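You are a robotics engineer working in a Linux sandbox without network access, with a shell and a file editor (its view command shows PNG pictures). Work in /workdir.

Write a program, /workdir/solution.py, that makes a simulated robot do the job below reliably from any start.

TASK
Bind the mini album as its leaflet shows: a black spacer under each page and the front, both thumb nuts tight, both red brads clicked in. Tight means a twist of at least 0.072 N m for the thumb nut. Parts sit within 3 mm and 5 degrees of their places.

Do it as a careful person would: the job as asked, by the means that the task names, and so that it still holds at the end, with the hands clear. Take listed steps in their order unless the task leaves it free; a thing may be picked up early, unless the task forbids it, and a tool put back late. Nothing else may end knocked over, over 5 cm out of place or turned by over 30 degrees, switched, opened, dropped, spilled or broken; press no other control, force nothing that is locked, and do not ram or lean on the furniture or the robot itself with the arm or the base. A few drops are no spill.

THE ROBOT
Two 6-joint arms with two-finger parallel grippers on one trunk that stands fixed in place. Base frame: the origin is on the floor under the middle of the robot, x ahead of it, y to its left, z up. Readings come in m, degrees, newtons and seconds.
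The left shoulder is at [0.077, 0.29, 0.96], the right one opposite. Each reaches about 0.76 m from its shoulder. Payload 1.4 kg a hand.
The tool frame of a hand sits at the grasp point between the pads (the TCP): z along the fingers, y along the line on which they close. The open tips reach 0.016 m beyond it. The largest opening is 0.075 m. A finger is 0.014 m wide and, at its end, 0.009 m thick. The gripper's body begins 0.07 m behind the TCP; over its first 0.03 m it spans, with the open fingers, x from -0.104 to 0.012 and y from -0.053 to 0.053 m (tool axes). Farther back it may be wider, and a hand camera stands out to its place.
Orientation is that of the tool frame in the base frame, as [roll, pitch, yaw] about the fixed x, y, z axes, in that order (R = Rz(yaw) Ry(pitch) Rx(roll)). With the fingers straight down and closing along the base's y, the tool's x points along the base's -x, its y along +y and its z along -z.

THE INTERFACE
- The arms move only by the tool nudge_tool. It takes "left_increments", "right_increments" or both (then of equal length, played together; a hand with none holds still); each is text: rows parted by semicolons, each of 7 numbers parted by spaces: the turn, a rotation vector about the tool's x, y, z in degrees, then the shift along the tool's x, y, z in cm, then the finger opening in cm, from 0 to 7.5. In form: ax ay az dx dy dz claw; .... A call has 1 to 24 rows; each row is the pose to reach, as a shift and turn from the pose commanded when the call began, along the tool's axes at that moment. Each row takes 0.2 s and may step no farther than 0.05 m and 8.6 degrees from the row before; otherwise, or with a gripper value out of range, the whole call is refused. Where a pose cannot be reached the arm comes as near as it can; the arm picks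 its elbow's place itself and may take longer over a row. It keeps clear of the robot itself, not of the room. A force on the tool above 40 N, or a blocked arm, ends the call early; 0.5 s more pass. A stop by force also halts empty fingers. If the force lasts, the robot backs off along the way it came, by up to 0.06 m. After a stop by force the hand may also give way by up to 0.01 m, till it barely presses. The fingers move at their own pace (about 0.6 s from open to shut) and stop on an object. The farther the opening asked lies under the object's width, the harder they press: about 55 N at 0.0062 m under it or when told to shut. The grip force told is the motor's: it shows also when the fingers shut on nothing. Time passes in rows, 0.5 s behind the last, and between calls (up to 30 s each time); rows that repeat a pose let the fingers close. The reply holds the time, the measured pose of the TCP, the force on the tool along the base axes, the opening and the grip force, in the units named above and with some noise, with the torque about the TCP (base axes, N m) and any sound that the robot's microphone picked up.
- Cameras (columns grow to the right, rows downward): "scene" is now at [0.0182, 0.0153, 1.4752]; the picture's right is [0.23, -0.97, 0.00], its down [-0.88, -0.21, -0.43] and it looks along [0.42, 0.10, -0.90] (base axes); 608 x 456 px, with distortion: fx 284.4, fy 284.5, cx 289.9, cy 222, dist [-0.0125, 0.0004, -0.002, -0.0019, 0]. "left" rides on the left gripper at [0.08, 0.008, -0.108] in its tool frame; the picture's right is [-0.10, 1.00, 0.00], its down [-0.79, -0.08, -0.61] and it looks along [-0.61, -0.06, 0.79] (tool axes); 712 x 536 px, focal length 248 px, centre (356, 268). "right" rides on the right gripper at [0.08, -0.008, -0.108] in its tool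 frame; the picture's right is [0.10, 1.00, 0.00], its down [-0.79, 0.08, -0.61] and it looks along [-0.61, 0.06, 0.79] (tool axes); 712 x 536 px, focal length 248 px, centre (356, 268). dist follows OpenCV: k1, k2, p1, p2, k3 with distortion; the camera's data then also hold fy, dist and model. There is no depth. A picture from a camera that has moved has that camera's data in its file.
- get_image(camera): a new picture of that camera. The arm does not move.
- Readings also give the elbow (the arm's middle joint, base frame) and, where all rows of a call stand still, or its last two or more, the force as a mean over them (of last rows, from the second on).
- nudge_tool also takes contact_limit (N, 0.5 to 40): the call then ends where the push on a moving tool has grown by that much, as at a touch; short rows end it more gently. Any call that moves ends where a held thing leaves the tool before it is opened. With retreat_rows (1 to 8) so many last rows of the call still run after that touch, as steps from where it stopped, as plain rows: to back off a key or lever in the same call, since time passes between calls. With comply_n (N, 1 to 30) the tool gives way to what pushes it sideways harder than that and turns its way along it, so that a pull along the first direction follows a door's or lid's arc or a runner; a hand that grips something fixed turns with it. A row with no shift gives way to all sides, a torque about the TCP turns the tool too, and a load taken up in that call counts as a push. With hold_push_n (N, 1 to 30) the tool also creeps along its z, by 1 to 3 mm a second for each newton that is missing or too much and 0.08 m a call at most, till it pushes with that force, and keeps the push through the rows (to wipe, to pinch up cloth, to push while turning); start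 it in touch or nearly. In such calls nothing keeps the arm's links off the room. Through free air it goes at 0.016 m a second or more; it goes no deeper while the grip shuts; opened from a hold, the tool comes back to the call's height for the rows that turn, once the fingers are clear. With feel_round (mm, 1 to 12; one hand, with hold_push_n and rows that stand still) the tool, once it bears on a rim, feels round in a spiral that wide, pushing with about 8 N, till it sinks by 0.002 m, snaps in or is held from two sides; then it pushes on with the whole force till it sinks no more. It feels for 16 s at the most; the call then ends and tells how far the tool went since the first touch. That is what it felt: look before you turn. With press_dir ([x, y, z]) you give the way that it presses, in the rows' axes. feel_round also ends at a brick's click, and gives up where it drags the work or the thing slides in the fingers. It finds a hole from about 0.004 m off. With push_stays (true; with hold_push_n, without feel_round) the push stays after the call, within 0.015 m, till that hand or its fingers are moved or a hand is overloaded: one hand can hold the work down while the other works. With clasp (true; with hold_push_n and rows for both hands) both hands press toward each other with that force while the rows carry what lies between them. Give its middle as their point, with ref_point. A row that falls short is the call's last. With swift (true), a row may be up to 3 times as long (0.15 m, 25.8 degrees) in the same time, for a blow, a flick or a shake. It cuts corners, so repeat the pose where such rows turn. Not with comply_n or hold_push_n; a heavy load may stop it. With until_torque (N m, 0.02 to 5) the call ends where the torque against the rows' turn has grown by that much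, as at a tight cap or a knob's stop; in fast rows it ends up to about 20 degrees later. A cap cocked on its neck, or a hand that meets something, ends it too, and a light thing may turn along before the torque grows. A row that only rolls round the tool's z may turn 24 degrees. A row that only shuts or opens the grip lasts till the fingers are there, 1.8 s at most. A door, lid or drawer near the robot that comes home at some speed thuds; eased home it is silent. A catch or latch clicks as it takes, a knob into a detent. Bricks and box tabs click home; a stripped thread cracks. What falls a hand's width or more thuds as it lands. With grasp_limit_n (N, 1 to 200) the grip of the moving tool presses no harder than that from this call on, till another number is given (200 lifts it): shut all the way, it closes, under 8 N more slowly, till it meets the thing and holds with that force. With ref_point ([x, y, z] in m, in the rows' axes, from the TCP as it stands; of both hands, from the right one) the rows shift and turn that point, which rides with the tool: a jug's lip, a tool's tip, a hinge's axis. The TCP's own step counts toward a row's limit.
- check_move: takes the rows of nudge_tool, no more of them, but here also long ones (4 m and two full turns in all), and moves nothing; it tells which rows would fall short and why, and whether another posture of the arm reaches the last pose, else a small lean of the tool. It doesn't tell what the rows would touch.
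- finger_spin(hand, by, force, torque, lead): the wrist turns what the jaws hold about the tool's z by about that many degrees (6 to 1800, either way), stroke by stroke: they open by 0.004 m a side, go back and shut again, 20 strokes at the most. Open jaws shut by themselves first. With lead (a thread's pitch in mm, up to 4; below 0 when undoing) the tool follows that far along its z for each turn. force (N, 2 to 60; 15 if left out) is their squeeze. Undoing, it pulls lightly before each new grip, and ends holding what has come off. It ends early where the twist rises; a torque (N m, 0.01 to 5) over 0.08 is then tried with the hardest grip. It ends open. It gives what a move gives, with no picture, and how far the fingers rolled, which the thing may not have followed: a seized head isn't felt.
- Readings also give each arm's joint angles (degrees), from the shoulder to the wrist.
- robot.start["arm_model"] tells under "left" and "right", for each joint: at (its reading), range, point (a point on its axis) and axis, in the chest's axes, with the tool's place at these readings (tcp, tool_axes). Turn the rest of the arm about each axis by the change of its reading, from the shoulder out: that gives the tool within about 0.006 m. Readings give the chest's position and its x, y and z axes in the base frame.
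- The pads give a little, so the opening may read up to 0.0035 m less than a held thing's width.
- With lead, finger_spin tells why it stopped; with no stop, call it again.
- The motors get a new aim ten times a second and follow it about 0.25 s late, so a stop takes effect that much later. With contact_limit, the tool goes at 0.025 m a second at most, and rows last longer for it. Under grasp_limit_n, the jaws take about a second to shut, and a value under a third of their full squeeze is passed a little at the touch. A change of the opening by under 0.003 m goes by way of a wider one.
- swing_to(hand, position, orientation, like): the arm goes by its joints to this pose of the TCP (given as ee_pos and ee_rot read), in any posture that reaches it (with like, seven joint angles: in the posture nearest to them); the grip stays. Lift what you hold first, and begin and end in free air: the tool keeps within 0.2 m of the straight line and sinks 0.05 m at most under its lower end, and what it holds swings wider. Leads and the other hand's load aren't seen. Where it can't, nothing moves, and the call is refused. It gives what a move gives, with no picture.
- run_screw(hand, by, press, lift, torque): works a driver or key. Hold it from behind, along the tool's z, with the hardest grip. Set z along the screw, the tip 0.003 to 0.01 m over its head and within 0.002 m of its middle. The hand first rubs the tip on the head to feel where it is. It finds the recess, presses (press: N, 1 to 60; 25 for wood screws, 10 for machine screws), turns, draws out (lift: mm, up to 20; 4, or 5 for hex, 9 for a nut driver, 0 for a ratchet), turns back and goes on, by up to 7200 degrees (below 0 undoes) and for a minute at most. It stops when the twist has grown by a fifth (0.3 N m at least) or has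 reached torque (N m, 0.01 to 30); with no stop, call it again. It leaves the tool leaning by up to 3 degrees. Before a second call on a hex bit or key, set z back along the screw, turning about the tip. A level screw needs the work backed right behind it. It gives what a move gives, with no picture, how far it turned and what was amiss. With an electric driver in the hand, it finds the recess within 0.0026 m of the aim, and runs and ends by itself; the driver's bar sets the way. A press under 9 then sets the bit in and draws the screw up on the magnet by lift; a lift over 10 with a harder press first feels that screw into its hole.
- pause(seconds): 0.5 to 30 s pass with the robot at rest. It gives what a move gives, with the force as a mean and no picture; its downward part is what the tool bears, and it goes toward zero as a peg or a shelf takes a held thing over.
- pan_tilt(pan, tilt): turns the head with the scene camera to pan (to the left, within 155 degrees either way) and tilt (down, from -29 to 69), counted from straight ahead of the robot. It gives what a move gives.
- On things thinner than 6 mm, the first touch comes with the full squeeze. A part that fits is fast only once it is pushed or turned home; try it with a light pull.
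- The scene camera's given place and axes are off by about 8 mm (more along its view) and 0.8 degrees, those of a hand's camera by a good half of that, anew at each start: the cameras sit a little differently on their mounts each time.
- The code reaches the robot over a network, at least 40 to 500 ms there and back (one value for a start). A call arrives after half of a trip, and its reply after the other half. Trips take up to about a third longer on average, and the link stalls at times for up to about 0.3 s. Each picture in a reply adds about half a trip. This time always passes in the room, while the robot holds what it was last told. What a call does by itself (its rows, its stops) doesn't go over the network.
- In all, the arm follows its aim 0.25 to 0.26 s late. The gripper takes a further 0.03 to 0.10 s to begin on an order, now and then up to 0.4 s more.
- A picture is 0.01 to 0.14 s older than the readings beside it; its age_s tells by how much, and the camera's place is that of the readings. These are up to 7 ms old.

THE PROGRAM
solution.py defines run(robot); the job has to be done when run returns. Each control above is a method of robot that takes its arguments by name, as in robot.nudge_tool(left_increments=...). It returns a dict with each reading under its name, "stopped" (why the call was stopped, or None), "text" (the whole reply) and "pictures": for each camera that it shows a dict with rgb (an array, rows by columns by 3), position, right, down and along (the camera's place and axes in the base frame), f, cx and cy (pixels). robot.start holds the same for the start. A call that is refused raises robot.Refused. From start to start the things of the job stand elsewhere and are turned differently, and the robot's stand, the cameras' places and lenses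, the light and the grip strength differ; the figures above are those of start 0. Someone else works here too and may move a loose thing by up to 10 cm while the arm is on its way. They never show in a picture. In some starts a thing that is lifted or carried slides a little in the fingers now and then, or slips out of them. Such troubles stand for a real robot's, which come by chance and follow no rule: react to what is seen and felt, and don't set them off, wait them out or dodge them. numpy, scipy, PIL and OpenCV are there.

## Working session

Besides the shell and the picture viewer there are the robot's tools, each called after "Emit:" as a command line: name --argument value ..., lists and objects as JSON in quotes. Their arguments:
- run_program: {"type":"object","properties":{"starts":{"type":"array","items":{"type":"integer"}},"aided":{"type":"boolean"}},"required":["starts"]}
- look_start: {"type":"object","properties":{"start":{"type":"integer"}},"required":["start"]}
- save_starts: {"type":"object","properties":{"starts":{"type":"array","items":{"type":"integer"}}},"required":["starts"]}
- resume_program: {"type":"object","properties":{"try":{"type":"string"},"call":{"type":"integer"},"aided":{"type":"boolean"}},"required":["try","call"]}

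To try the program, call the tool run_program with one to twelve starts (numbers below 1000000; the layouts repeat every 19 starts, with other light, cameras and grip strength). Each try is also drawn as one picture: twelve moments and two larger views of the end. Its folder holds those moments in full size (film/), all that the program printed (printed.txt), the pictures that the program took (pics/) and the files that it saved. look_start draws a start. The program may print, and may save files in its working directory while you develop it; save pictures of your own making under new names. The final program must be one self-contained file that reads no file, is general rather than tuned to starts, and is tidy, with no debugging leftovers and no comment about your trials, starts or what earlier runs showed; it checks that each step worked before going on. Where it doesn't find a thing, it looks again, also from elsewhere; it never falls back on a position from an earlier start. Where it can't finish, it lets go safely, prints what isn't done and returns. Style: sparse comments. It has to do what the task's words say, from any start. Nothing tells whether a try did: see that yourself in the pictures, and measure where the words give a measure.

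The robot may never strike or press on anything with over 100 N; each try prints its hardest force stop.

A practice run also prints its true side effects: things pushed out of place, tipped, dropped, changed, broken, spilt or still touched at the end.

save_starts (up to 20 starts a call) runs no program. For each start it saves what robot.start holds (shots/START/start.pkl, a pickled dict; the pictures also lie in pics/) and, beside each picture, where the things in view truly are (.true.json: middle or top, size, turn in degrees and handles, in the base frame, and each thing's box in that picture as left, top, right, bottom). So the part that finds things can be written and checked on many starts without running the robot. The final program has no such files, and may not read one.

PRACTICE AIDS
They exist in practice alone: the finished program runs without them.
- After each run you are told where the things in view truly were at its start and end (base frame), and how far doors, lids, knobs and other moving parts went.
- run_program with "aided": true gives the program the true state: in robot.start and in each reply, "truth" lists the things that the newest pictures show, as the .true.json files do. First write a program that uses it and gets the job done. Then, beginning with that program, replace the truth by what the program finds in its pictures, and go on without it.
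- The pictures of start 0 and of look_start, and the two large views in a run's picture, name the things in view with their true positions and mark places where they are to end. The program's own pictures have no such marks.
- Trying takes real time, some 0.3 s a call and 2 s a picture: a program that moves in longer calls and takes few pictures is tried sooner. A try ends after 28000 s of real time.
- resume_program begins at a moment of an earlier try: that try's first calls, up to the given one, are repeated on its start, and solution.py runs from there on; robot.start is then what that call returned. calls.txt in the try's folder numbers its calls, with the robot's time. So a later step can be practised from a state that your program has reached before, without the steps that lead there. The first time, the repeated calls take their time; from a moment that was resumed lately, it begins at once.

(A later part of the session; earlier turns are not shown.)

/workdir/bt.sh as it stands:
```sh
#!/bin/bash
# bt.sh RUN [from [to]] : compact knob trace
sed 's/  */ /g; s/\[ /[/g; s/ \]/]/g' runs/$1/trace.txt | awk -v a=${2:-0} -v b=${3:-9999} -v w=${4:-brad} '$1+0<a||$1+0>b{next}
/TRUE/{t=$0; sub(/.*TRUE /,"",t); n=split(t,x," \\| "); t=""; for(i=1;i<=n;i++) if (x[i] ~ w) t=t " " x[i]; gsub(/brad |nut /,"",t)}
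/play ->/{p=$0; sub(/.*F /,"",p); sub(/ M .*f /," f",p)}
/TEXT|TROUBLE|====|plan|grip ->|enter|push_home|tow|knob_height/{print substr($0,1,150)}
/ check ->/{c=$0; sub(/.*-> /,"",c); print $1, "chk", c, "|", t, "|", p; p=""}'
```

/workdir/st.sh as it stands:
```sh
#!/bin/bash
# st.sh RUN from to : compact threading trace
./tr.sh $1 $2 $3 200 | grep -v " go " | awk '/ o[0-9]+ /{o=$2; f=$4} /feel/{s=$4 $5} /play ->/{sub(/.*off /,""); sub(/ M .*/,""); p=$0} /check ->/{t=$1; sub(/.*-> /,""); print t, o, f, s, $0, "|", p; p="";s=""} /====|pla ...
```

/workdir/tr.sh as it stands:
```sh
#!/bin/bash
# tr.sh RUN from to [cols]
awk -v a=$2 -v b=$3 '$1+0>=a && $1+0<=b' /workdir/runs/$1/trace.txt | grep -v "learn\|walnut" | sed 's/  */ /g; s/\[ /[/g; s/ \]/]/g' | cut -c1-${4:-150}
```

```bash
cd /workdir; ./bt.sh 018_start35 1393 1740 | sed 's/\[-4[89][.0-9]* -1[34][.0-9]* 33.\] y-[0-9]* t[0-9]//' | cut -c1-170; ./tr.sh 018_start35 1448 1475 170 | grep -v TRUE
```

```text
 1393 knob_height -> 0.89 hand [2.56 1.62 29.2] head -74
 1393 click_in ==== brad call 752
 1393 plan -> brad cost 26 right grip [-7. -3. 18.] tilt 40
 1408 grip -> w 13.2 f 49.2
 1408 tow -> [677.1 -63.2 756.4] yaw 0.0 lean 0.0
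 1409 enter brad
1417 chk [6.61 0.27 16.2] rz 832.1 |  [-41.7 -14.8 49.] y-119 t1 | 
1421 chk [4.32 -1.24 4.94] rz 820.1 |  [-43.8 -17. 38.] y-119 t1 | [-0.2, 0.2, 4.5] f2.6 
1427 chk [-0.35 -3.5 5.12] rz 820.5 |  [-48.8 -19.1 38.] y-119 t2 | [-1.3, -2.3, 4.1] f2.4 
1434 chk [0. 0.12 3.3] rz 818.7 |  [-48.1 -15.6 36.] y-119 t2 | [0.9, -0.1, 1.0] f2.4 
1440 chk [-0.14 -0.04 1.77] rz 817.1 |  [-48.1 -15.6 35.] y-119 t2 | [-1.1, 0.5, -0.5] f2.4 
 1440 enter -> in
 1443 TEXT heard: snap
 1446 grip -> w 22.8 f 0.1
 1448 click_in ==== brad call 782
 1448 plan -> brad cost 27 right grip [-8. -3. 18.] tilt 44
 1468 grip -> w 13.0 f 45.8
 1470 enter brad
1475 chk [-6.4 -0.71 12.37] rz 826.4 |   [41.7 -16.3 46.] y-152 t3 | [-3.2, -2.7, 4.7] f3.0 
1480 chk [-4.32 -1.8 4.42] rz 817.6 |   [43.1 -17.7 38.] y-153 t3 | [-2.2, 0.1, 3.2] f2.6 
1486 chk [0.42 -1.71 4.55] rz 818.0 |   [48.8 -17.7 38.] y-152 t3 | [-1.1, -2.6, 1.3] f2.4 
1492 chk [-1.29 -1.48 4.42] rz 817.9 |   [46. -17.7 38.] y-153 t3 | [-0.1, -1.6, 2.9] f2.4 
1498 chk [1.65 1.48 2.69] rz 816.5 |   [49.5 -14.1 36.] y-153 t3 | [-1.2, -0.8, 1.4] f2.4 
1505 chk [1.16 1.28 3.55] rz 817.6 |   [48.8 -14.8 37.] y-153 t4 | [2.6, 1.5, 0.8] f2.4 
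1511 chk [0.94 -1.35 4.4] rz 818.4 |   [48.1 -17. 38.] y-153 t3 | [-0.5, 0.5, 2.1] f2.4 
1518 chk [1.39 1.59 2.32] rz 816.4 |   [48.8 -14.8 36.] y-153 t3 | [1.3, 1.5, -1.4] f2.4 
1524 chk [0.55 0.88 4.12] rz 818.1 |   [48.1 -15.6 38.] y-153 t4 | [1.0, 0.7, 1.2] f2.4 
1531 chk [-0.7 -3.37 4.21] rz 817.8 |   [46.7 -19.8 38.] y-153 t3 | [-1.7, -1.2, 4.8] f2.4 
1537 chk [-0.97 -1.24 4.48] rz 818.4 |   [47.4 -17.7 38.] y-152 t3 | [-1.5, -1.5, 1.3] f2.4 
1544 chk [-0.83 0.41 4.21] rz 818.1 |   [47.4 -16.3 38.] y-153 t3 | [-2.6, -2.1, 3.5] f2.4 
1550 chk [-1.14 -1.03 4.14] rz 818.0 |   [46.7 -17. 38.] y-153 t3 | [-1.6, -0.2, 1.8] f2.4 
1556 chk [-0.25 0.44 4.39] rz 818.5 |   [47.4 -16.3 38.] y-153 t3 | [2.2, 2.5, 0.8] f2.4 
1563 chk [2.14 1.81 4.05] rz 818.1 |   [50.2 -14.8 38.] y-153 t3 | [-1.9, -0.3, 2.8] f2.4 
1569 chk [-1.2 -2.61 4.29] rz 818.3 |   [46. -19.1 38.] y-153 t3 | [1.1, 0.6, 0.5] f2.4 
 1569 enter TROUBLE the brad does not find its way in
 1569 click_in TROUBLE the brad does not find its way in
 1583 grip -> w 23.4 f 0.1
 1586 click_in ==== brad call 845
 1586 plan -> brad cost 27 right grip [-8. -3. 18.] tilt 44
 1602 grip -> w 14.4 f 49.3
 1603 grip -> w 32.5 f 0.0
 1606 grip -> w 15.1 f 49.7
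 1607 enter brad
1613 chk [-6.23 -1.38 9.81] rz 826.2 |   [42.4 -14.1 45.] y-160 t91 | 
1617 chk [-6. -4.29 2.05] rz 817.9 |   [43.8 -17. 38.] y-160 t90 | [0.2, 0.6, 1.8] f2.6 
1623 chk [-1.11 -0.58 0.77] rz 818.2 |   [48.1 -14.1 38.] y-159 t91 | [-0.4, -1.7, 2.0] f2.4 
1630 chk [-2.13 -2.35 1.08] rz 818.3 |   [46.7 -15.6 38.] y-160 t87 | [-0.6, -1.2, 2.9] f2.4 
1636 chk [1.07 -0.64 0.97] rz 818.2 |   [50.2 -13.4 37.] y-160 t87 | [-3.0, -0.6, 2.9] f2.4 
1642 chk [0.36 -0.51 1.08] rz 818.6 |   [49.5 -14.1 38.] y-160 t87 | [2.9, 1.6, 1.4] f2.4 
1649 chk [1. 0.34 0.88] rz 818.4 |   [49.5 -12.7 37.] y-160 t87 | [0.5, 2.7, 1.0] f2.4 
1655 chk [0.67 2.81 0.91] rz 818.4 |   [49.5 -9.9 38.] y-160 t87 | [0.1, 0.0, 1.1] f2.4 
1662 chk [0.05 -2.6 1.08] rz 818.6 |   [49.5 -15.6 38.] y-160 t87 | [0.4, -0.2, 2.5] f2.4 
1668 chk [0.21 -0.42 0.86] rz 818.1 |   [49.5 -14.1 38.] y-160 t87 | [0.5, 0.6, 5.1] f2.4 
1674 chk [-1.62 -0.49 1.11] rz 818.4 |   [47.4 -13.4 38.] y-160 t87 | [-0.9, -1.7, 1.6] f2.4 
1680 chk [0.2 0.13 0.84] rz 818.0 |   [49.5 -12.7 37.] y-160 t87 | [-1.3, -1.7, 3.1] f2.4 
1687 chk [-0.47 -1.35 1.23] rz 818.6 |   [48.1 -14.1 38.] y-160 t87 | [-0.3, 0.5, -0.3] f2.4 
1693 chk [-1.44 0.59 1.18] rz 818.6 |   [48.1 -12.7 38.] y-160 t87 | [-0.4, -0.8, 2.9] f2.4 
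1699 chk [3.03 3.6 0.9] rz 818.3 |   [52.3 -9.9 38.] y-161 t86 | [-1.2, -0.8, 2.9] f2.4 
1705 chk [-0.89 -2.84 1.16] rz 818.5 |   [48.1 -15.6 38.] y-160 t87 | [-1.1, -0.7, 1.0] f2.4 
 1705 enter TROUBLE the brad does not find its way in
 1705 click_in TROUBLE the brad does not find its way in
 1716 grip -> w 23.8 f 0.0
 1720 click_in ==== brad call 907
 1720 plan -> brad cost 28 right grip [-8. -3. 18.] tilt 44
 1448 go -> [340. -10. 835.] x2 off [1.25 -1.9 0.33] [-0.18 0.12 -0.33] F [3.4, 3.5, -2.0] w 22.8
 1448 click_in ==== brad call 782
 1448 plan -> brad cost 27 right grip [-8. -3. 18.] tilt 44
 1450 go -> [341. -12. 840.] x1 off [0.09 -0.3 0.15] [0.19 -0.08 -0.39] F [-0.5, 0.3, -2.4] w 32.1
 1452 go -> [670. -66. 840.] x1 off [0.08 -1.21 -1.3] [-0.36 0.09 -0.08] F [-14.5, -4.7, -0.6] w 32.1
 1454 go -> [670. -66. 819.] x1 off [-0.43 -1.65 -0.44] [-0.07 0.28 -0.33] F [1.3, 0.9, 1.3] w 32.1
 1454 lock [-0.26 -0.17 -0.59] 0.73
 1454 o214 pine 1.0 209 [0. 0.04 -0. -0.02 0.03 -0.03] (2 fits)
 1454 o214 red 1.0 30 [-0.12 0.76 2.4 0.01 -0. -0.] (3 fits)
 1454 sight_knob -> True [678. -61.9 755.5] yaw 0.0 lean 0.0 sd [1.2 0.61 0.7]
 1457 go -> [670. -65. 791.] x2 off [0.85 0.96 0.11] [0.35 -0.41 0.41] F [4.8, 3.6, -1.7] w 32.1
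 1457 lock [0.92 -0.94 1.35] 0.64
 1457 o215 red 1.0 30 [0.55 0.39 1.11 0.01 0. -0.] (3 fits)
 1457 sight_knob -> True [677.8 -62.5 757.1] yaw 0.0 lean 0.0 sd [1.1 0.54 0.5]
 1461 go -> [670. -65. 782.] x3 off [-2.35 -0.29 -2.56] [-0.03 0.39 -0.06] F [-6.9, -2.4, -0.3] w 32.1
 1461 lock [-0.54 0.38 -1.34] 0.59
 1461 o216 red 1.0 29 [-0.27 1.12 0.82 0.01 0. -0.] (3 fits)
 1461 sight_knob -> True [677.9 -62.2 756.9] yaw 0.0 lean 0.0 sd [1.05 0.52 0.4]
 1466 go -> [670. -65. 775.] x3 off [0.39 -0.15 -0.88] [-0.06 -0.14 0.05] F [-11.4, -4.8, 2.5] w 32.3
 1466 lock [-0.39 0.5 -0.7] 0.59
 1466 o217 red 1.0 30 [-0.11 -0.26 0.75 0.01 0. -0.] (3 fits)
 1466 sight_knob -> True [677.8 -61.8 756.1] yaw 0.0 lean 0.0 sd [1.01 0.51 0.36]
 1468 grip -> w 13.0 f 45.8
 1470 go -> [670. -64. 787.] x1 off [-1.42 1.8 1.06] [-0.07 0.6 0.04] F [6.1, 1.2, -2.1] w 13.0
 1470 enter brad
 1471 go -> [669. -62. 840.] x1 off [-1.48 -0.41 -2.03] [-0.07 0.19 -0.] F [-0.1, 0.0, -2.1] w 13.0
 1474 go -> [399. -75. 840.] x1 off [0.96 -1.52 1.08] [-0. -0.16 -0.13] F [4.2, 3.3, -2.3] w 13.0
 1475 go -> [399. -75. 824.] x1 off [-1.18 -1.09 -2.82] [-0.09 0.32 -0.07] F [1.9, 2.1, 0.4] w 13.0
 1475 lock [0. 0. 1.] 0.67
 1475 o218 red 0.94 16 [-0. 0. -0.37 0. -0.03 0.] 
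 1475 check -> [-6.4 -0.71 12.37] rz 826.4
```

```bash
cd /workdir; ./tr.sh 018_start35 1735 1815 230 | grep -v "TRUE\| o[0-9]" | head -40; ./tr.sh 018_start35 2200 2300 230 | tail -12
```

```text
 1736 go -> [258. -375. 1004.] x1 off [0.72 -0.5 1.9] [-0.39 -0.1 0.44] F [2.7, 0.5, 0.9] w 75.1
 1742 go -> [500. -160. 905.] x1 off [1.25 1.62 -1.95] [0.46 0.56 -0.52] F [-4.3, -1.7, -0.4] w 75.1
 1745 go -> [297. -251. 905.] x1 off [2.01 -1.7 1.04] [0.41 -0.92 -0.24] F [2.0, 1.9, 1.1] w 75.1
 1748 go -> [258. -375. 1004.] x1 off [-1.01 0.75 -1.46] [-0.32 0.79 0.05] F [2.0, 1.6, 0.2] w 75.1
 1751 go -> [407. 111. 905.] x1 off [0.44 0.29 -2.4] [-0.33 0.92 0.8] F [-1.7, 0.9, 0.3] w 74.5
 1754 TEXT left hand out of reach, approached as far as the arm can: row 7 (row 7: the arm would meet the robot's body; short by 0.015 m and 1.0 degrees)
 1754 go TROUBLE the left arm falls short of a pose
 1757 go -> [253. 358. 996.] x2 off [1.23 1.26 -1.3] [0.2 0.2 0.03] F [-1.9, -1.9, -1.8] w 74.5
 1761 go -> [243. 38. 905.] x1 off [-0.5 -3.23 -1.77] [-0.66 0.39 -0.42] F [-2.7, -5.6, -1.3] w 75.1
 1765 go -> [258. -375. 1004.] x1 off [3.5 2.58 0.2] [0.42 -1.09 0.6] F [-0.9, 1.0, 0.5] w 75.1
 1767 TEXT left hand out of reach, approached as far as the arm can: row 5 (row 5: the arm would meet the robot's body; short by 0.012 m and 3.0 degrees)
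 1767 go TROUBLE the left arm falls short of a pose
 1769 go -> [253. 358. 996.] x2 off [-0.28 2.64 -2.54] [-0.25 0.41 -0.04] F [-1.2, -0.7, -1.9] w 74.5
 1773 go -> [295. 167. 905.] x1 off [0.95 1.56 0.53] [0.49 0.29 -0.67] F [3.9, 6.8, 1.0] w 75.1
 1777 TEXT right hand out of reach, approached as far as the arm can: row 11 (row 11: the arm would meet the robot's body; short by 0.035 m and 2.0 degrees)
 1777 go TROUBLE the right arm falls short of a pose
 1778 TEXT right hand out of reach, approached as far as the arm can: row 1 (row 1: the arm would meet the robot's body; short by 0.014 m and 3.0 degrees)
 1778 go TROUBLE the right arm falls short of a pose
 1778 find -> None
 1778 find brad
 1781 go -> [583. -96. 905.] x3 off [0.4 1.45 4.73] [0.73 -0.14 0.39] F [-6.6, -2.8, -1.8] w 75.1
 1784 go -> [583. -96. 905.] x2 off [-0.07 0.91 1.95] [-0.11 -0.25 -0.17] F [-0.6, -0.1, -0.3] w 75.1
 1787 go -> [455. -88. 905.] x1 off [0.36 0. 2.06] [0.19 -0.19 0.25] F [3.9, 2.7, 0.9] w 75.1
 1790 go -> [316. -90. 905.] x1 off [2.04 -0.47 0.08] [-0.02 0.05 -0.51] F [2.5, 1.5, 0.2] w 75.1
 1794 go -> [258. -375. 1004.] x1 off [0.06 -1.17 1.85] [-0.68 -0.59 0.44] F [-1.4, 1.4, -0.8] w 75.1
 1799 go -> [500. -160. 905.] x1 off [-1.24 1.13 -3.33] [0.65 0.93 -0.29] F [-2.6, -1.3, -0.5] w 75.1
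 1802 go -> [297. -251. 905.] x1 off [4.04 -0.74 0.68] [0.02 -0.91 -0.41] F [2.4, 1.2, 0.1] w 75.1
 1804 go -> [297. -251. 905.] x1 off [-2.67 0.94 -0.29] [0. 0.21 0.39] F [-0.5, -0.3, -0.5] w 75.1
 1806 go -> [258. -375. 1004.] x1 off [0.84 -2.55 -0.73] [-0.18 0.5 0.24] F [-1.0, 1.7, -1.3] w 75.1
 1810 go -> [407. 111. 905.] x1 off [-2.37 0.55 -2.99] [0.27 0.5 0.53] F [-2.1, 1.3, -0.1] w 74.5
 1812 TEXT left hand out of reach, approached as far as the arm can: row 6 (row 6: the arm would meet the robot's body; short by 0.004 m and 0.0 degrees)
 1812 go TROUBLE the left arm falls short of a pose
 1815 go -> [253. 358. 996.] x2 off [-0.15 0.63 -0.43] [0.42 0.19 0.12] F [-0.7, -0.5, -0.4] w 74.5
 2243 TEXT right hand out of reach, approached as far as the arm can: row 11 (row 11: the arm would meet the robot's body; short by 0.034 m and 2.0 degrees)
 2243 o337 pine 0.37 115 [1.05 0.67 -0.76 0.01 -0.04 1.77] (4 fits)
 2243 go TROUBLE the right arm falls short of a pose
 2244 TEXT right hand out of reach, approached as far as the arm can: row 1 (row 1: the arm would meet the robot's body; short by 0.015 m and 3.0 degrees)
 2244 go TROUBLE the right arm falls short of a pose
 2244 find -> None
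 2245 TEXT right hand out of reach, approached as far as the arm can: row 1 (row 1: the arm would meet the robot's body; short by 0.016 m and 3.0 degrees)
 2245 go TROUBLE the right arm falls short of a pose
 2246 TEXT right hand out of reach, approached as far as the arm can: row 1 (row 1: the arm would meet the robot's body; short by 0.017 m and 3.0 degrees)
 2246 go TROUBLE the right arm falls short of a pose
 2247 TEXT right hand out of reach, approached as far as the arm can: row 1 (row 1: the arm would meet the robot's body; short by 0.016 m and 3.0 degrees)
 2247 go TROUBLE the right arm falls short of a pose
```

```bash
cd /workdir; ./st.sh 018_start35 525 780 | cut -c1-175
```

```text
 525 seated -> True [-1.14 -0.34 -0.47 0.7 0.08 -0.32]
 525 bind ==== spacer call 286
 525 plan -> spacer cost 6 left grip [-4. 0. 13.] tilt 15
543 o085 0.94  [-1.4 -13.04 14.12 -1.4 -13.56 13.94] | 
546 o086 0.94  [-1.4 0.29 3.67 -1.41 0.38 2.94] | 
552 o087 0.85 [2.52.5] [-2.61 -0.21 -4.34 -2.62 -0.23 -5.23] | [-2.81 1.19 -4.94] [0.13 0.82 0.08] F [2.7, -2.6, -0.6]
558 o088 0.84 [1.81.8] [-1.91 0.49 -5.72 -1.91 0.41 -6.15] | [-1.8 -0.57 0.42] [-0.04 0.14 -0.01] F [-0.9, 0.2, 0.9]
564 o089 0.87 [3.13.1] [-0.74 -0.5 -6.6 -0.74 -0.49 -6.6] | [-1.05 -0.42 0.47] [-0.11 0.3 0.03] F [-3.1, 1.3, 0.9]
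570 o090 0.73 [2.52.5] [-5.38 -0.42 -9.2 -5.38 -0.15 -9.72] | [-1.93 -1.37 -2.98] [-0.36 0.39 -0.06] F [2.6, -1.3, 1.4]
573 o091 0.94  [-3.35 -1.27 7.54 -3.35 -1.24 7.46] | 
579 o092 0.95 [3.13.1] [-0.73 -1.93 0.82 -0.73 -2.08 0.56] | [-0.81 -1.4 -0.92] [-0.19 0.06 -0.13] F [-1.6, 0.9, 3.0]
585 o093 0.96 [2.52.5] [-0.24 1.14 1.29 -0.24 1.22 0.89] | [-0.27 -0.41 -0.03] [0.42 0.2 0.01] F [0.1, 0.3, 2.6]
592 o094 0.93 [1.81.8] [-0.07 -2.05 1.22 -0.07 -2.3 1.32] | [-0.75 -0.17 -0.42] [0.24 -0.02 0.08] F [-2.2, 0.6, 2.2]
598 o095 0.93 [3.13.1] [-1.5 2.1 1.29 -1.5 2.26 0.88] | [-1.67 -2.17 0.37] [0.39 0.34 -0.13] F [0.6, 0.1, 3.6]
604 o096 0.91 [2.52.5] [0.26 -1.61 1.35 0.26 -1.68 0.97] | [-0.48 0.53 0.11] [0.24 0.18 0.19] F [0.7, -1.8, 4.1]
610 o097 0.9 [1.81.8] [-0.22 0.43 1.16 -0.23 0.37 1.43] | [-1.13 -1.55 0.1] [0.16 -0.2 -0.16] F [-1.0, 1.0, 4.3]
616 o098 0.93 [3.13.1] [1.52 -1.1 1.3 1.52 -1.18 1.08] | [0.78 -2.28 0.25] [0.12 0.01 -0.12] F [1.1, -0.8, 4.2]
622 o099 0.84 [2.52.5] [-5.84 0.58 -3.41 -5.86 0.42 -5.24] | [-4.59 -1.04 -6.45] [0.14 1.16 -0.22] F [-4.4, 2.7, 2.9]
625 o100 0.92  [-3.74 1.16 4.74 -3.75 0.93 3.56] | 
631 o101 0.85 [3.13.1] [-5.72 0.48 -3.23 -5.76 0.28 -5.7] | [-4.93 -2.71 -6.21] [-0.19 1.41 -0.33] F [2.3, -2.0, 1.9]
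634 o102 0.93  [-4.26 -0.1 6.42 -4.28 -0.2 4.62] | 
640 o103 0.77 [1.81.8] [-5.04 -0.05 -4.53 -5.06 -0.33 -6.34] | [-5.27 -0.42 -6.25] [0.12 1.49 -0.24] F [2.3, -2.2, 1.9]
642 o104 0.91  [-5.58 0.16 5.71 -5.61 -0.77 3.57] | 
648 o105 0.85 [2.52.5] [-4.77 -0.06 -5.25 -4.79 0.51 -6.81] | [-5.28 -1.1 -6.98] [-0.29 1.37 0.31] F [0.6, -0.2, 1.4]
651 o106 0.9  [-7.6 -0.69 7.62 -7.66 0.35 4.78] | 
657 o107 0.8 [3.13.1] [-5.24 1.06 -8.73 -5.26 1.11 -10.7] | [-5.03 0.42 -11.07] [-0.23 1.36 -0.12] F [-1.1, 2.6, 0.5]
660 o108 0.92  [-3.76 1.5 8.19 -3.78 0.79 7.] | 
666 o109 0.93 [1.81.8] [-1.67 1.43 0.58 -1.68 1.69 -0.06] | [-2.75 -0.08 -1.18] [-0.11 0.61 0.2] F [0.0, -0.3, 3.7]
672 o110 0.92 [3.13.1] [-1.24 1.45 0.63 -1.25 1.89 -0.16] | [-2.15 1.48 -1.05] [0.29 0.55 0.34] F [-2.3, 2.0, 5.5]
678 o111 0.91 [2.52.5] [0.16 -0.28 1.24 0.16 -0.13 0.85] | [-1.18 -0.33 0.02] [0.09 0.26 0.16] F [1.8, -2.0, 5.1]
684 o112 0.92 [1.81.8] [-0.44 -0.34 1.05 -0.45 0.21 0.35] | [-1.66 0.07 -0.31] [0.08 0.37 0.4] F [-0.6, -0.7, 5.0]
690 o113 0.91 [3.13.1] [-1.3 -0.03 0.9 -1.31 0.59 0.41] | [-2.72 -0.19 -0.64] [-0.01 0.3 0.4] F [-2.3, -0.2, 4.9]
697 o114 0.92 [2.52.5] [1.44 1.02 0.89 1.44 1.28 0.66] | [-1.04 0.5 0.17] [0.32 0.07 0.19] F [2.5, -2.3, 3.5]
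703 o115 0.94 [1.81.8] [-0.8 0.15 0.86 -0.8 0.51 0.03] | [-2.12 0.63 -1.22] [0.08 0.35 0.23] F [-0.6, -0.3, 5.9]
709 o116 0.93 [3.13.1] [-0.5 -1.1 1.46 -0.5 -0.98 0.6] | [-2.16 -0.72 0.18] [0.18 0.49 0.04] F [0.9, -1.4, 5.9]
 723 bind ==== spacer call 368
 723 plan -> spacer cost 6 left grip [-4. 0. 13.] tilt 15
736 o120 0.91  [0.71 -12.23 12.39 0.71 -12.35 12.31] | 
739 o121 0.92  [-1.32 0.51 4.15 -1.32 0.34 3.76] | 
745 o122 0.86 [2.52.5] [-4.94 -0.32 -4.78 -4.95 0.17 -5.85] | [-2.08 -0.11 -5.2] [0.01 0.94 0.22] F [2.2, -2.6, -0.2]
748 o123 0.92  [-2.36 0.2 8.12 -2.37 0.89 7.09] | 
754 o124 0.79 [3.13.1] [-5.33 0.74 -6.23 -5.34 0.29 -7.68] | [-3.31 0.5 -7.89] [0.03 0.76 -0.24] F [-2.3, 1.1, -0.4]
756 o125 0.92  [-2.42 0.72 8.33 -2.44 0.22 6.85] | 
763 o126 0.73 [1.81.8] [-4.35 0.4 -5.59 -4.39 0.01 -8.07] | [-3.24 0.01 -9.59] [-0.02 0.96 -0.18] F [-0.5, 1.4, 1.1]
769 o127 0.78 [3.13.1] [-0.73 0.26 -10.3 -0.73 0.23 -9.9] | [-2.49 0.4 -1.97] [-0.24 0.56 -0.18] F [0.3, 0.4, 5.0]
 775 seated -> True [-2.8 -0.51 1.56 0.2 1.22 -0.24]
 775 bind ==== front call 396
 775 plan -> front cost 5 left grip [-3. 0. 12.] tilt 10
```

```bash
cd /workdir && wc -l src/*.py && cat build.sh && cat ed.py && cat src/a_geom.py
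```

```text
   89 src/a_geom.py
  405 src/b_vision.py
  299 src/c_motion.py
  510 src/d_task.py
  343 src/e_knobs.py
  169 src/z_debug.py
 1815 total
#!/bin/bash
# build.sh dev|final
cd /workdir
if [ "$1" = final ]; then cat src/[a-y]_*.py > solution.py; else cat src/[a-z]_*.py $2 > solution.py; fi
python3 -m py_compile solution.py && wc -l solution.py
def sub(f,a,b,n=1):
    s=open(f).read(); assert s.count(a)>=1,(f,a); assert n==0 or s.count(a)==n,(f,a,s.count(a)); open(f,'w').write(s.replace(a,b))
def cut(f,a,b,new):
    s=open(f).read(); assert s.count(a)==1,(f,a,s.count(a)); i=s.index(a); j=s.index(b,i+len(a)) if b else len(s); open(f,'w').write(s[:i]+new+s[j:])
A='src/a_geom.py';B='src/b_vision.py';C='src/c_motion.py';D='src/d_task.py';E='src/e_knobs.py';Z='src/z_debug.py'
"""Binds the mini album: spacers, pages and front onto the posts, then the thumb nuts and the brads."""
import re
from collections import namedtuple
from functools import lru_cache

import cv2
import numpy as np
from scipy.ndimage import uniform_filter1d
from scipy.spatial.transform import Rotation

MM = 1e-3
DEG = np.pi / 180
norm = np.linalg.norm
inv = np.linalg.inv
ALL_ROUND = np.arange(0, 360, 6) * DEG


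class Trouble(Exception):
    """A step did not work out."""


# ---------------------------------------------------------------- poses (4 x 4)

def pose(p=(0, 0, 0), turn=(0, 0, 0)):
    T = np.eye(4)
    T[:3, :3] = cv2.Rodrigues(np.asarray(turn, float))[0]
    T[:3, 3] = p
    return T


def level(p, yaw):
    return pose(p, (0, 0, yaw))


def apply(T, points):
    return np.asarray(points, float) @ T[:3, :3].T + T[:3, 3]


def turn_of(T):
    sine = np.array([T[2, 1] - T[1, 2], T[0, 2] - T[2, 0], T[1, 0] - T[0, 1]]) / 2
    cosine = (T[0, 0] + T[1, 1] + T[2, 2] - 1) / 2
    if cosine < -.9:
        return Rotation.from_matrix(T[:3, :3]).as_rotvec()
    return sine / np.sinc(np.arctan2(norm(sine), cosine) / np.pi)


def twist(T):
    return np.r_[T[:3, 3], turn_of(T)]


def yaw_of(T):
    return np.arctan2(T[1, 0], T[0, 0])


def lean_of(T):
    return np.arccos(np.clip(T[2, 2], -1, 1))


def wrap(angle):
    return (angle + np.pi) % (2 * np.pi) - np.pi


def moved(T, shift):
    T = T.copy()
    T[:3, 3] += shift
    return T


def above(T, height):
    return moved(T, (0, 0, height))


def apart(A, B):
    return norm((A - B)[:2, 3])


def between(A, B, count):
    """Even steps from A up to B."""
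    way = twist(inv(A) @ B)
    return [A @ pose(t * way[:3], t * way[3:]) for t in np.arange(1, count + 1) / count]


def hand_pose(p, heading, tilt=0.0):
    """Fingers down and leaning toward the heading, with the camera behind them."""
    return level(p, heading) @ pose(turn=(0, np.pi - tilt, 0))


def spread(xy, z, lean, yaw):
    return np.array([xy * MM, xy * MM, z * MM, lean * DEG, lean * DEG, yaw * DEG])
```

```bash
cd /workdir && cat src/c_motion.py
```

```text
# ---------------------------------------------------------------- the arms

JOINTS = [0, 1, 3, 4, 5, 6]
OPEN = .075
FRICTION = np.array([.17, .5, .24, .15, .24, .27]) * DEG     # how far each joint trails its aim
CREEP = np.array([.2, .19, .3, .3, .28, .35]) * DEG         # the travel over which that builds up
STIFFNESS = np.array([80, 80, 80, 10, 10, 10])              # N m per radian
PLAY = .14 * DEG                                            # how far the first link trails its motor
PLATE_EDGE, PLATE_TOP = .171, -.105                         # the mounting plate, in the chest's frame
CAMERA_BOX = np.array(box(62, 98, -26, 26, -126, -90)) * MM
# Errors of an arm's readings: joint zeros, sag, place of the base, seat of the gripper, and a passing rest.
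PASSING = spread(.8, .8, .35, .2)
ERRORS = np.r_[[2 * DEG] * 9, [12 * MM] * 3, spread(1.5, 1.5, .6, .6), PASSING]


def slack_after(slack, change):
    """The joints' friction (-1 to 1) after a further turn."""
    way = np.sign(change)
    return way + (slack - way) * np.exp(-abs(change) / CREEP)


def motors_for(goal, link, motor):
    """The motors' angles that bring the links to `goal`, in spite of the first joint's play."""
    turn = goal[0] - link[0]
    return np.r_[goal[0] + PLAY * np.sign(turn) if abs(turn) > .035 * DEG else motor[0], goal[1:]]


@lru_cache(maxsize=None)
def hand_points(width):
    """Points all over the hand and its camera, in the tool frame."""
    half = width / 2 / MM + 29
    solids = [s.points for s in gripper_model(width)] + [CAMERA_BOX, np.array(box(-72, 0, -half, half, -60, -29)) * MM]
    return np.vstack([(t * p[:, None] + (1 - t) * p).reshape(-1, 3) for p in solids for t in (.17, .33, .5)])


class Arm:
    """One arm with its camera. It learns its own errors, so that poses here are true ones."""

    def __init__(self, robot, side):
        self.robot, self.side = robot, side
        start = robot.start
        model = start['arm_model'][side]
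        self.chest = pose(start['chest position'], Rotation.from_matrix(np.array(start['chest axes']).T).as_rotvec())
        axes = np.array(model['axis'], float)[JOINTS] @ self.chest[:3, :3].T
        self.axes = axes / norm(axes, axis=1)[:, None]
        self.points = apply(self.chest, np.array(model['point'])[JOINTS])
        self.screws = np.zeros((6, 4, 4))
        self.screws[:, :3, :3] = np.cross(np.eye(3), self.axes[:, None])
        self.screws[:, :3, 3] = np.cross(self.points, self.axes)
        self.zero = np.radians(model['at'])[JOINTS]
        self.low, self.high = np.radians(model['range'])[JOINTS].T
        self.home = self.chest @ pose(model['tcp'], Rotation.from_matrix(np.array(model['tool_axes']).T).as_rotvec())
        self.errors, self.doubt = np.zeros(len(ERRORS)), np.diag(ERRORS ** 2)
        self.q, self.read = self.zero, self.home
        self.slack, self.lag, self.load = np.zeros(6), 0.0, np.zeros(6)
        self.claw = OPEN
        self.calibrated = self.parked = self.clicked = False
        self.held = self.grey = None
        self.sense(start)
        self.mount = inv(self.read) @ camera_of(start['pictures'][side])

    def chain(self, q):
        """The tool's pose at joint angles q, and its Jacobian."""
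        angles = (q - self.zero)[:, None, None]
        frames = np.eye(4) + np.sin(angles) * self.screws + (1 - np.cos(angles)) * self.screws @ self.screws
        for k in range(1, 6):
            frames[k] = frames[k - 1] @ frames[k]
        T = frames[5] @ self.home
        axes = (frames[:, :3, :3] @ self.axes[..., None])[..., 0].T
        arms = T[:3, 3:] - (frames[:, :3, :3] @ self.points[..., None])[..., 0].T - frames[:, :3, 3].T
        return T, np.vstack([axes[[1, 2, 0]] * arms[[2, 0, 1]] - axes[[2, 0, 1]] * arms[[1, 2, 0]], axes])

    def nominal(self, q):
        return self.chain(q)[0]

    def actual(self, q, errors=None):
        e = self.errors if errors is None else errors
        q = q + e[:6]
        q[1:4] += e[6:9] * self.chain(q)[1][2, 1:4]
        T = self.nominal(q) @ pose(e[12:15], e[15:18])
        T[:3, :3] = pose(turn=e[21:24])[:3, :3] @ T[:3, :3]
        return moved(T, e[9:12] + e[18:21])

    def link(self):
        return self.q - np.eye(6)[0] * PLAY * self.lag

    def tool(self):
        return self.actual(self.link())

    def solve(self, target, seed=None, model=None):
        """Joint angles for a pose of the tool, or None if it is out of reach."""
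        model = model or self.actual
        q = self.guess(target) if seed is None else seed
        for _ in range(16):
            T = model(q)
            miss = np.r_[target[:3, 3] - T[:3, 3], turn_of(target @ T.T)]
            if norm(miss) < 3e-5:
                return q
            J = self.chain(q)[1]
            step = np.linalg.solve(J.T @ J + 1e-6 * np.eye(6), J.T @ miss)
            q = np.clip(q + step * min(1, .5 / abs(step).max()), self.low, self.high)
        return None

    def bearing(self, T):
        return np.arctan2(*(T[1::-1, 3] - self.points[0, 1::-1]))

    def guess(self, target):
        def bearings(T):
            return self.bearing(T), wrap(np.arctan2(-T[0, 1], T[1, 1]) - self.bearing(T))

        q = np.array([0, 45, 85, 45, 90, 0]) * DEG
        change = np.subtract(bearings(target), bearings(self.nominal(q)))
        q[[0, 5]] += wrap(change) * np.sign(self.axes[[0, 5], 2])
        return np.clip(q, self.low, self.high)

    def ease(self, target, width=OPEN):
        """How far (in degrees) a pose keeps from the joints' limits; negative if it cannot be taken."""
        q = self.solve(target)
        if q is None:
            return -1.0
        for T in (moved(target, -self.errors[9:12]), self.nominal(q)):
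            x, _, z = apply(inv(self.chest) @ T, hand_points(width)).T
            if np.maximum(x - PLATE_EDGE, z - PLATE_TOP).min() < 8 * MM:
                return -1.0
        room = np.minimum(q - self.low, self.high - q) / DEG
        return min(room.min(), (self.high[2] - q[2]) / DEG, q[2] / DEG - 12)

    def sense(self, reply):
        turn = Rotation.from_euler('xyz', reply[self.side + '_ee_rot'], degrees=True).as_rotvec()
        read = pose(reply[self.side + '_ee_pos'], turn)
        q = np.radians(reply[self.side + '_joint angles'])[JOINTS]
        finer = self.solve(read, q, self.nominal)
        q = q if finer is None or abs(finer - q).max() > .5 * DEG else finer
        way = twist(inv(self.read) @ read)
        self.forget(np.exp(-norm(way[:3]) / .08 - norm(way[3:]) / .5))
        self.lag = np.clip(self.lag + (q[0] - self.q[0]) / PLAY, -1, 1)
        self.slack = slack_after(self.slack, q - self.q)
        self.q, self.read, self.reply = q, read, reply
        self.width = reply[self.side + '_gripper_width']
        for word in re.findall('snap|click|pop', ' '.join(re.findall('heard:.*', reply['text']))):
            self.clicked = word != 'pop'

    def forget(self, keep):
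        fade = np.r_[np.ones(18), np.full(6, keep)]
        fresh = np.r_[np.full(6, (.05 * DEG) ** 2 * (1 - keep)), np.zeros(12), PASSING ** 2 * (1.03 - keep ** 2)]
        self.errors = self.errors * fade
        self.doubt = self.doubt * np.outer(fade, fade) + np.diag(fresh)

    def send(self, rows, **options):
        """Plays poses given in the tool's frame."""
        text = ';'.join(' '.join('%.4f' % v for v in (*turn_of(T) / DEG, *T[:3, 3] * 100, self.claw * 100)) for T in rows)
        try:
            self.sense(self.robot.nudge_tool(**{self.side + '_increments': text}, **options))
        except self.robot.Refused as refusal:
            raise Trouble('a move was refused: %s' % refusal)
        if self.reply['stopped']:
            self.load = np.zeros(6)
            raise Trouble('the %s arm was stopped: %s' % (self.side, self.reply['stopped']))

    def command(self):
        """The joints' present aim, from which the next rows count; under load it lies beyond what the tool touches."""
        return self.q + self.slack * FRICTION + self.load

    def bearing_down(self, q, force):
        """How far the joints' aim has to lie beyond q for a downward push."""
        return -force * self.chain(q)[1][2] / STIFFNESS

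    def step(self, goal, pace):
        """One call toward the link angles `goal`, on a straight line, making up for friction and play."""
        change = goal - self.link()
        goal = motors_for(goal, self.link(), self.q)
        begin = self.command()
        aim = goal + slack_after(self.slack, goal - self.q) * FRICTION
        if norm(self.chain(self.q)[1][:3] @ change) < 2 * MM:
            aim -= .2 * (aim - begin + self.load)
        first, last = self.nominal(begin), self.nominal(aim)
        way = [self.nominal(begin + t * (aim - begin)) for t in np.linspace(0, 1, 9)]
        angle = max(norm(turn_of(inv(a) @ b)) for a, b in zip(way, way[1:])) * 8
        count = int(np.ceil(max(norm((last - first)[:3, 3]) / pace, angle / (7 * DEG), 1e-3)))
        speeds = np.r_[.5, np.ones(count - 1), .35, .15] if count > 1 or norm((last - first)[:3, 3]) > 3 * MM else np.ones(1)
        rows = []
        for t in (np.cumsum(speeds) / speeds.sum())[:24]:
            T = self.nominal(begin + t * (aim - begin))
            T[:3, 3] = first[:3, 3] + t * (last - first)[:3, 3]
            rows.append(inv(first) @ T)
        self.load = np.zeros(6)
        self.send(rows)

    def miss(self, target):
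        off = twist(inv(target) @ self.tool())
        return max(norm(off[:3]), norm(off[3:]) * .05)

    def angles(self, target, seed=None):
        goal = self.solve(target, seed)
        if goal is None:
            raise Trouble('a pose is out of reach')
        return goal

    def go(self, target, within=4 * MM, pace=35 * MM, tries=5, until=None):
        goal, short = self.angles(target), np.zeros(6)
        for _ in range(tries):
            self.step(goal, pace)
            push = self.reply[self.side + '_wrist_force'][2]
            if push > 5.5:
                self.load = self.bearing_down(self.q, push)
            if push > 5.5 or (until() if until else self.miss(target) < within):
                break
            if 'out of reach' in self.reply['text'] and self.miss(target) > max(within, 6 * MM):
                raise Trouble('the %s arm falls short of a pose' % self.side)
            before, short = short, goal - self.link()
            first, second = (self.chain(self.q)[1][:3] @ np.c_[before, short]).T
            if norm(first) < 30 * MM and first @ second > (4 * MM) ** 2:
                self.load = before + short
                break

    def play(self, path, forces=0.0, **options):
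        """Follows poses, one a row, bearing down with the given forces."""
        first = self.nominal(self.command())
        link, motor, slack = self.link(), self.q, self.slack
        rows = []
        for k, (target, force) in enumerate(zip(path, np.broadcast_to(forces, len(path))), 1):
            link, before = self.angles(target, link), link
            motor, before = motors_for(link, before, motor), motor
            slack = slack_after(slack, motor - before)
            aim = motor + slack * FRICTION + self.bearing_down(motor, force) + max(1 - k / 3, 0) * self.load
            rows.append(inv(first) @ self.nominal(aim))
        self.send(rows, **options)
        self.load = aim - self.q - self.slack * FRICTION

    def press(self, target, force, rows=8):
        self.play(between(self.tool(), target, rows), np.linspace(0, force, rows))

    def feel(self, contact, sway, force, phase, ease_off):
        """Sinks to the pose where what is held catches, and bears down more and more while it sways two ways."""
        start = 2.5 * MM * ease_off
        path = between(self.tool(), above(contact, start), 3)
        for k in range(1, 22):
            swing = np.sin(phase + 2 * np.pi * k / np.array([5, 14])) @ sway * min(1, k / 2, (21 - k) / 2)
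            path.append(above(moved(contact, swing), start * max(1 - k / 6, 0)))
        self.play(path, force * np.clip((np.arange(24) - 8) / 14, 0 if ease_off else .25, 1))

    def relax(self):
        if norm(self.chain(self.q)[1][:3] @ self.load) > MM:
            self.step(self.link(), 8 * MM)

    def rise(self, height):
        """Straight up to a height, as far as the arm reaches."""
        gap = height - self.tool()[2, 3]
        while gap > 3 * MM and self.solve(moved(self.tool(), (0, 0, gap))) is None:
            gap -= 5 * MM
        if gap > 3 * MM:
            self.go(moved(self.tool(), (0, 0, gap)), tries=1, pace=20 * MM)

    def grip(self, width, force=None):
        self.claw = float(np.clip(width, 0, OPEN))
        aim = self.command()
        self.send([np.eye(4)] * 2, **({'grasp_limit_n': force} if force else {}))
        self.load += aim - self.command()

    def look(self, table):
        tool = self.tool()
        view = View(self.robot.get_image(camera=self.side)['pictures'][self.side], tool @ self.mount)
        view.link = self.link()
        view.hide(gripper_model(self.width), tool)
        return view.balance(np.r_[tool[:2, 3], table], .15, self.grey)

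    def learn(self, view, found, known):
        """A thing known to be at `known` was found elsewhere: that is the arm's own error (a Kalman step)."""
        relative = inv(view.camera) @ found.T
        noise = 5 * inv(found.info + np.diag(spread(50, 50, 30, 30) ** -2)) + np.diag(spread(.15, .25, .1, .05) ** 2)

        def offset(errors):
            return twist(inv(known) @ self.actual(view.link, errors) @ self.mount @ relative)

        errors = self.errors
        for again in range(3):
            here = offset(errors)
            H = np.stack([offset(errors + d) - here for d in np.eye(len(errors)) * 1e-5], 1) / 1e-5
            news = here + H @ (self.errors - errors)
            surprise = news @ np.linalg.solve(H @ self.doubt @ H.T + noise, news)
            if surprise > 25 and not again:
                self.doubt[18:, 18:] += np.diag(PASSING ** 2) * surprise / 12
            gain = self.doubt @ H.T @ inv(H @ self.doubt @ H.T + noise)
            errors = self.errors - gain @ news
        self.errors, self.doubt = errors, self.doubt - gain @ H @ self.doubt
        view.camera = self.actual(view.link) @ self.mount

    def seat_camera(self, views):
        """Finds the camera's true seat on the hand from the open fingers, which stand out in the mean of the views."""
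        mean = View(dict(views[0].picture, rgb=np.mean([v.raw for v in views], axis=0)), self.mount)
        fingers = placed(gripper_model(OPEN), inv(self.mount))
        starts = [self.mount @ pose(shift * MM) for shift in np.vstack([np.diag([7, 7, 12]), np.diag([-7, -7, -12])])]
        found = best_of(fit(mean, fingers, T, spread(5, 8, .4, .4), (14, 12, 10, 7, 5, 3, 2, 1.5)) for T in [self.mount] + starts)
        if found.score < .8:
            return False
        self.mount = self.mount @ inv(found.T) @ self.mount
        return True
```

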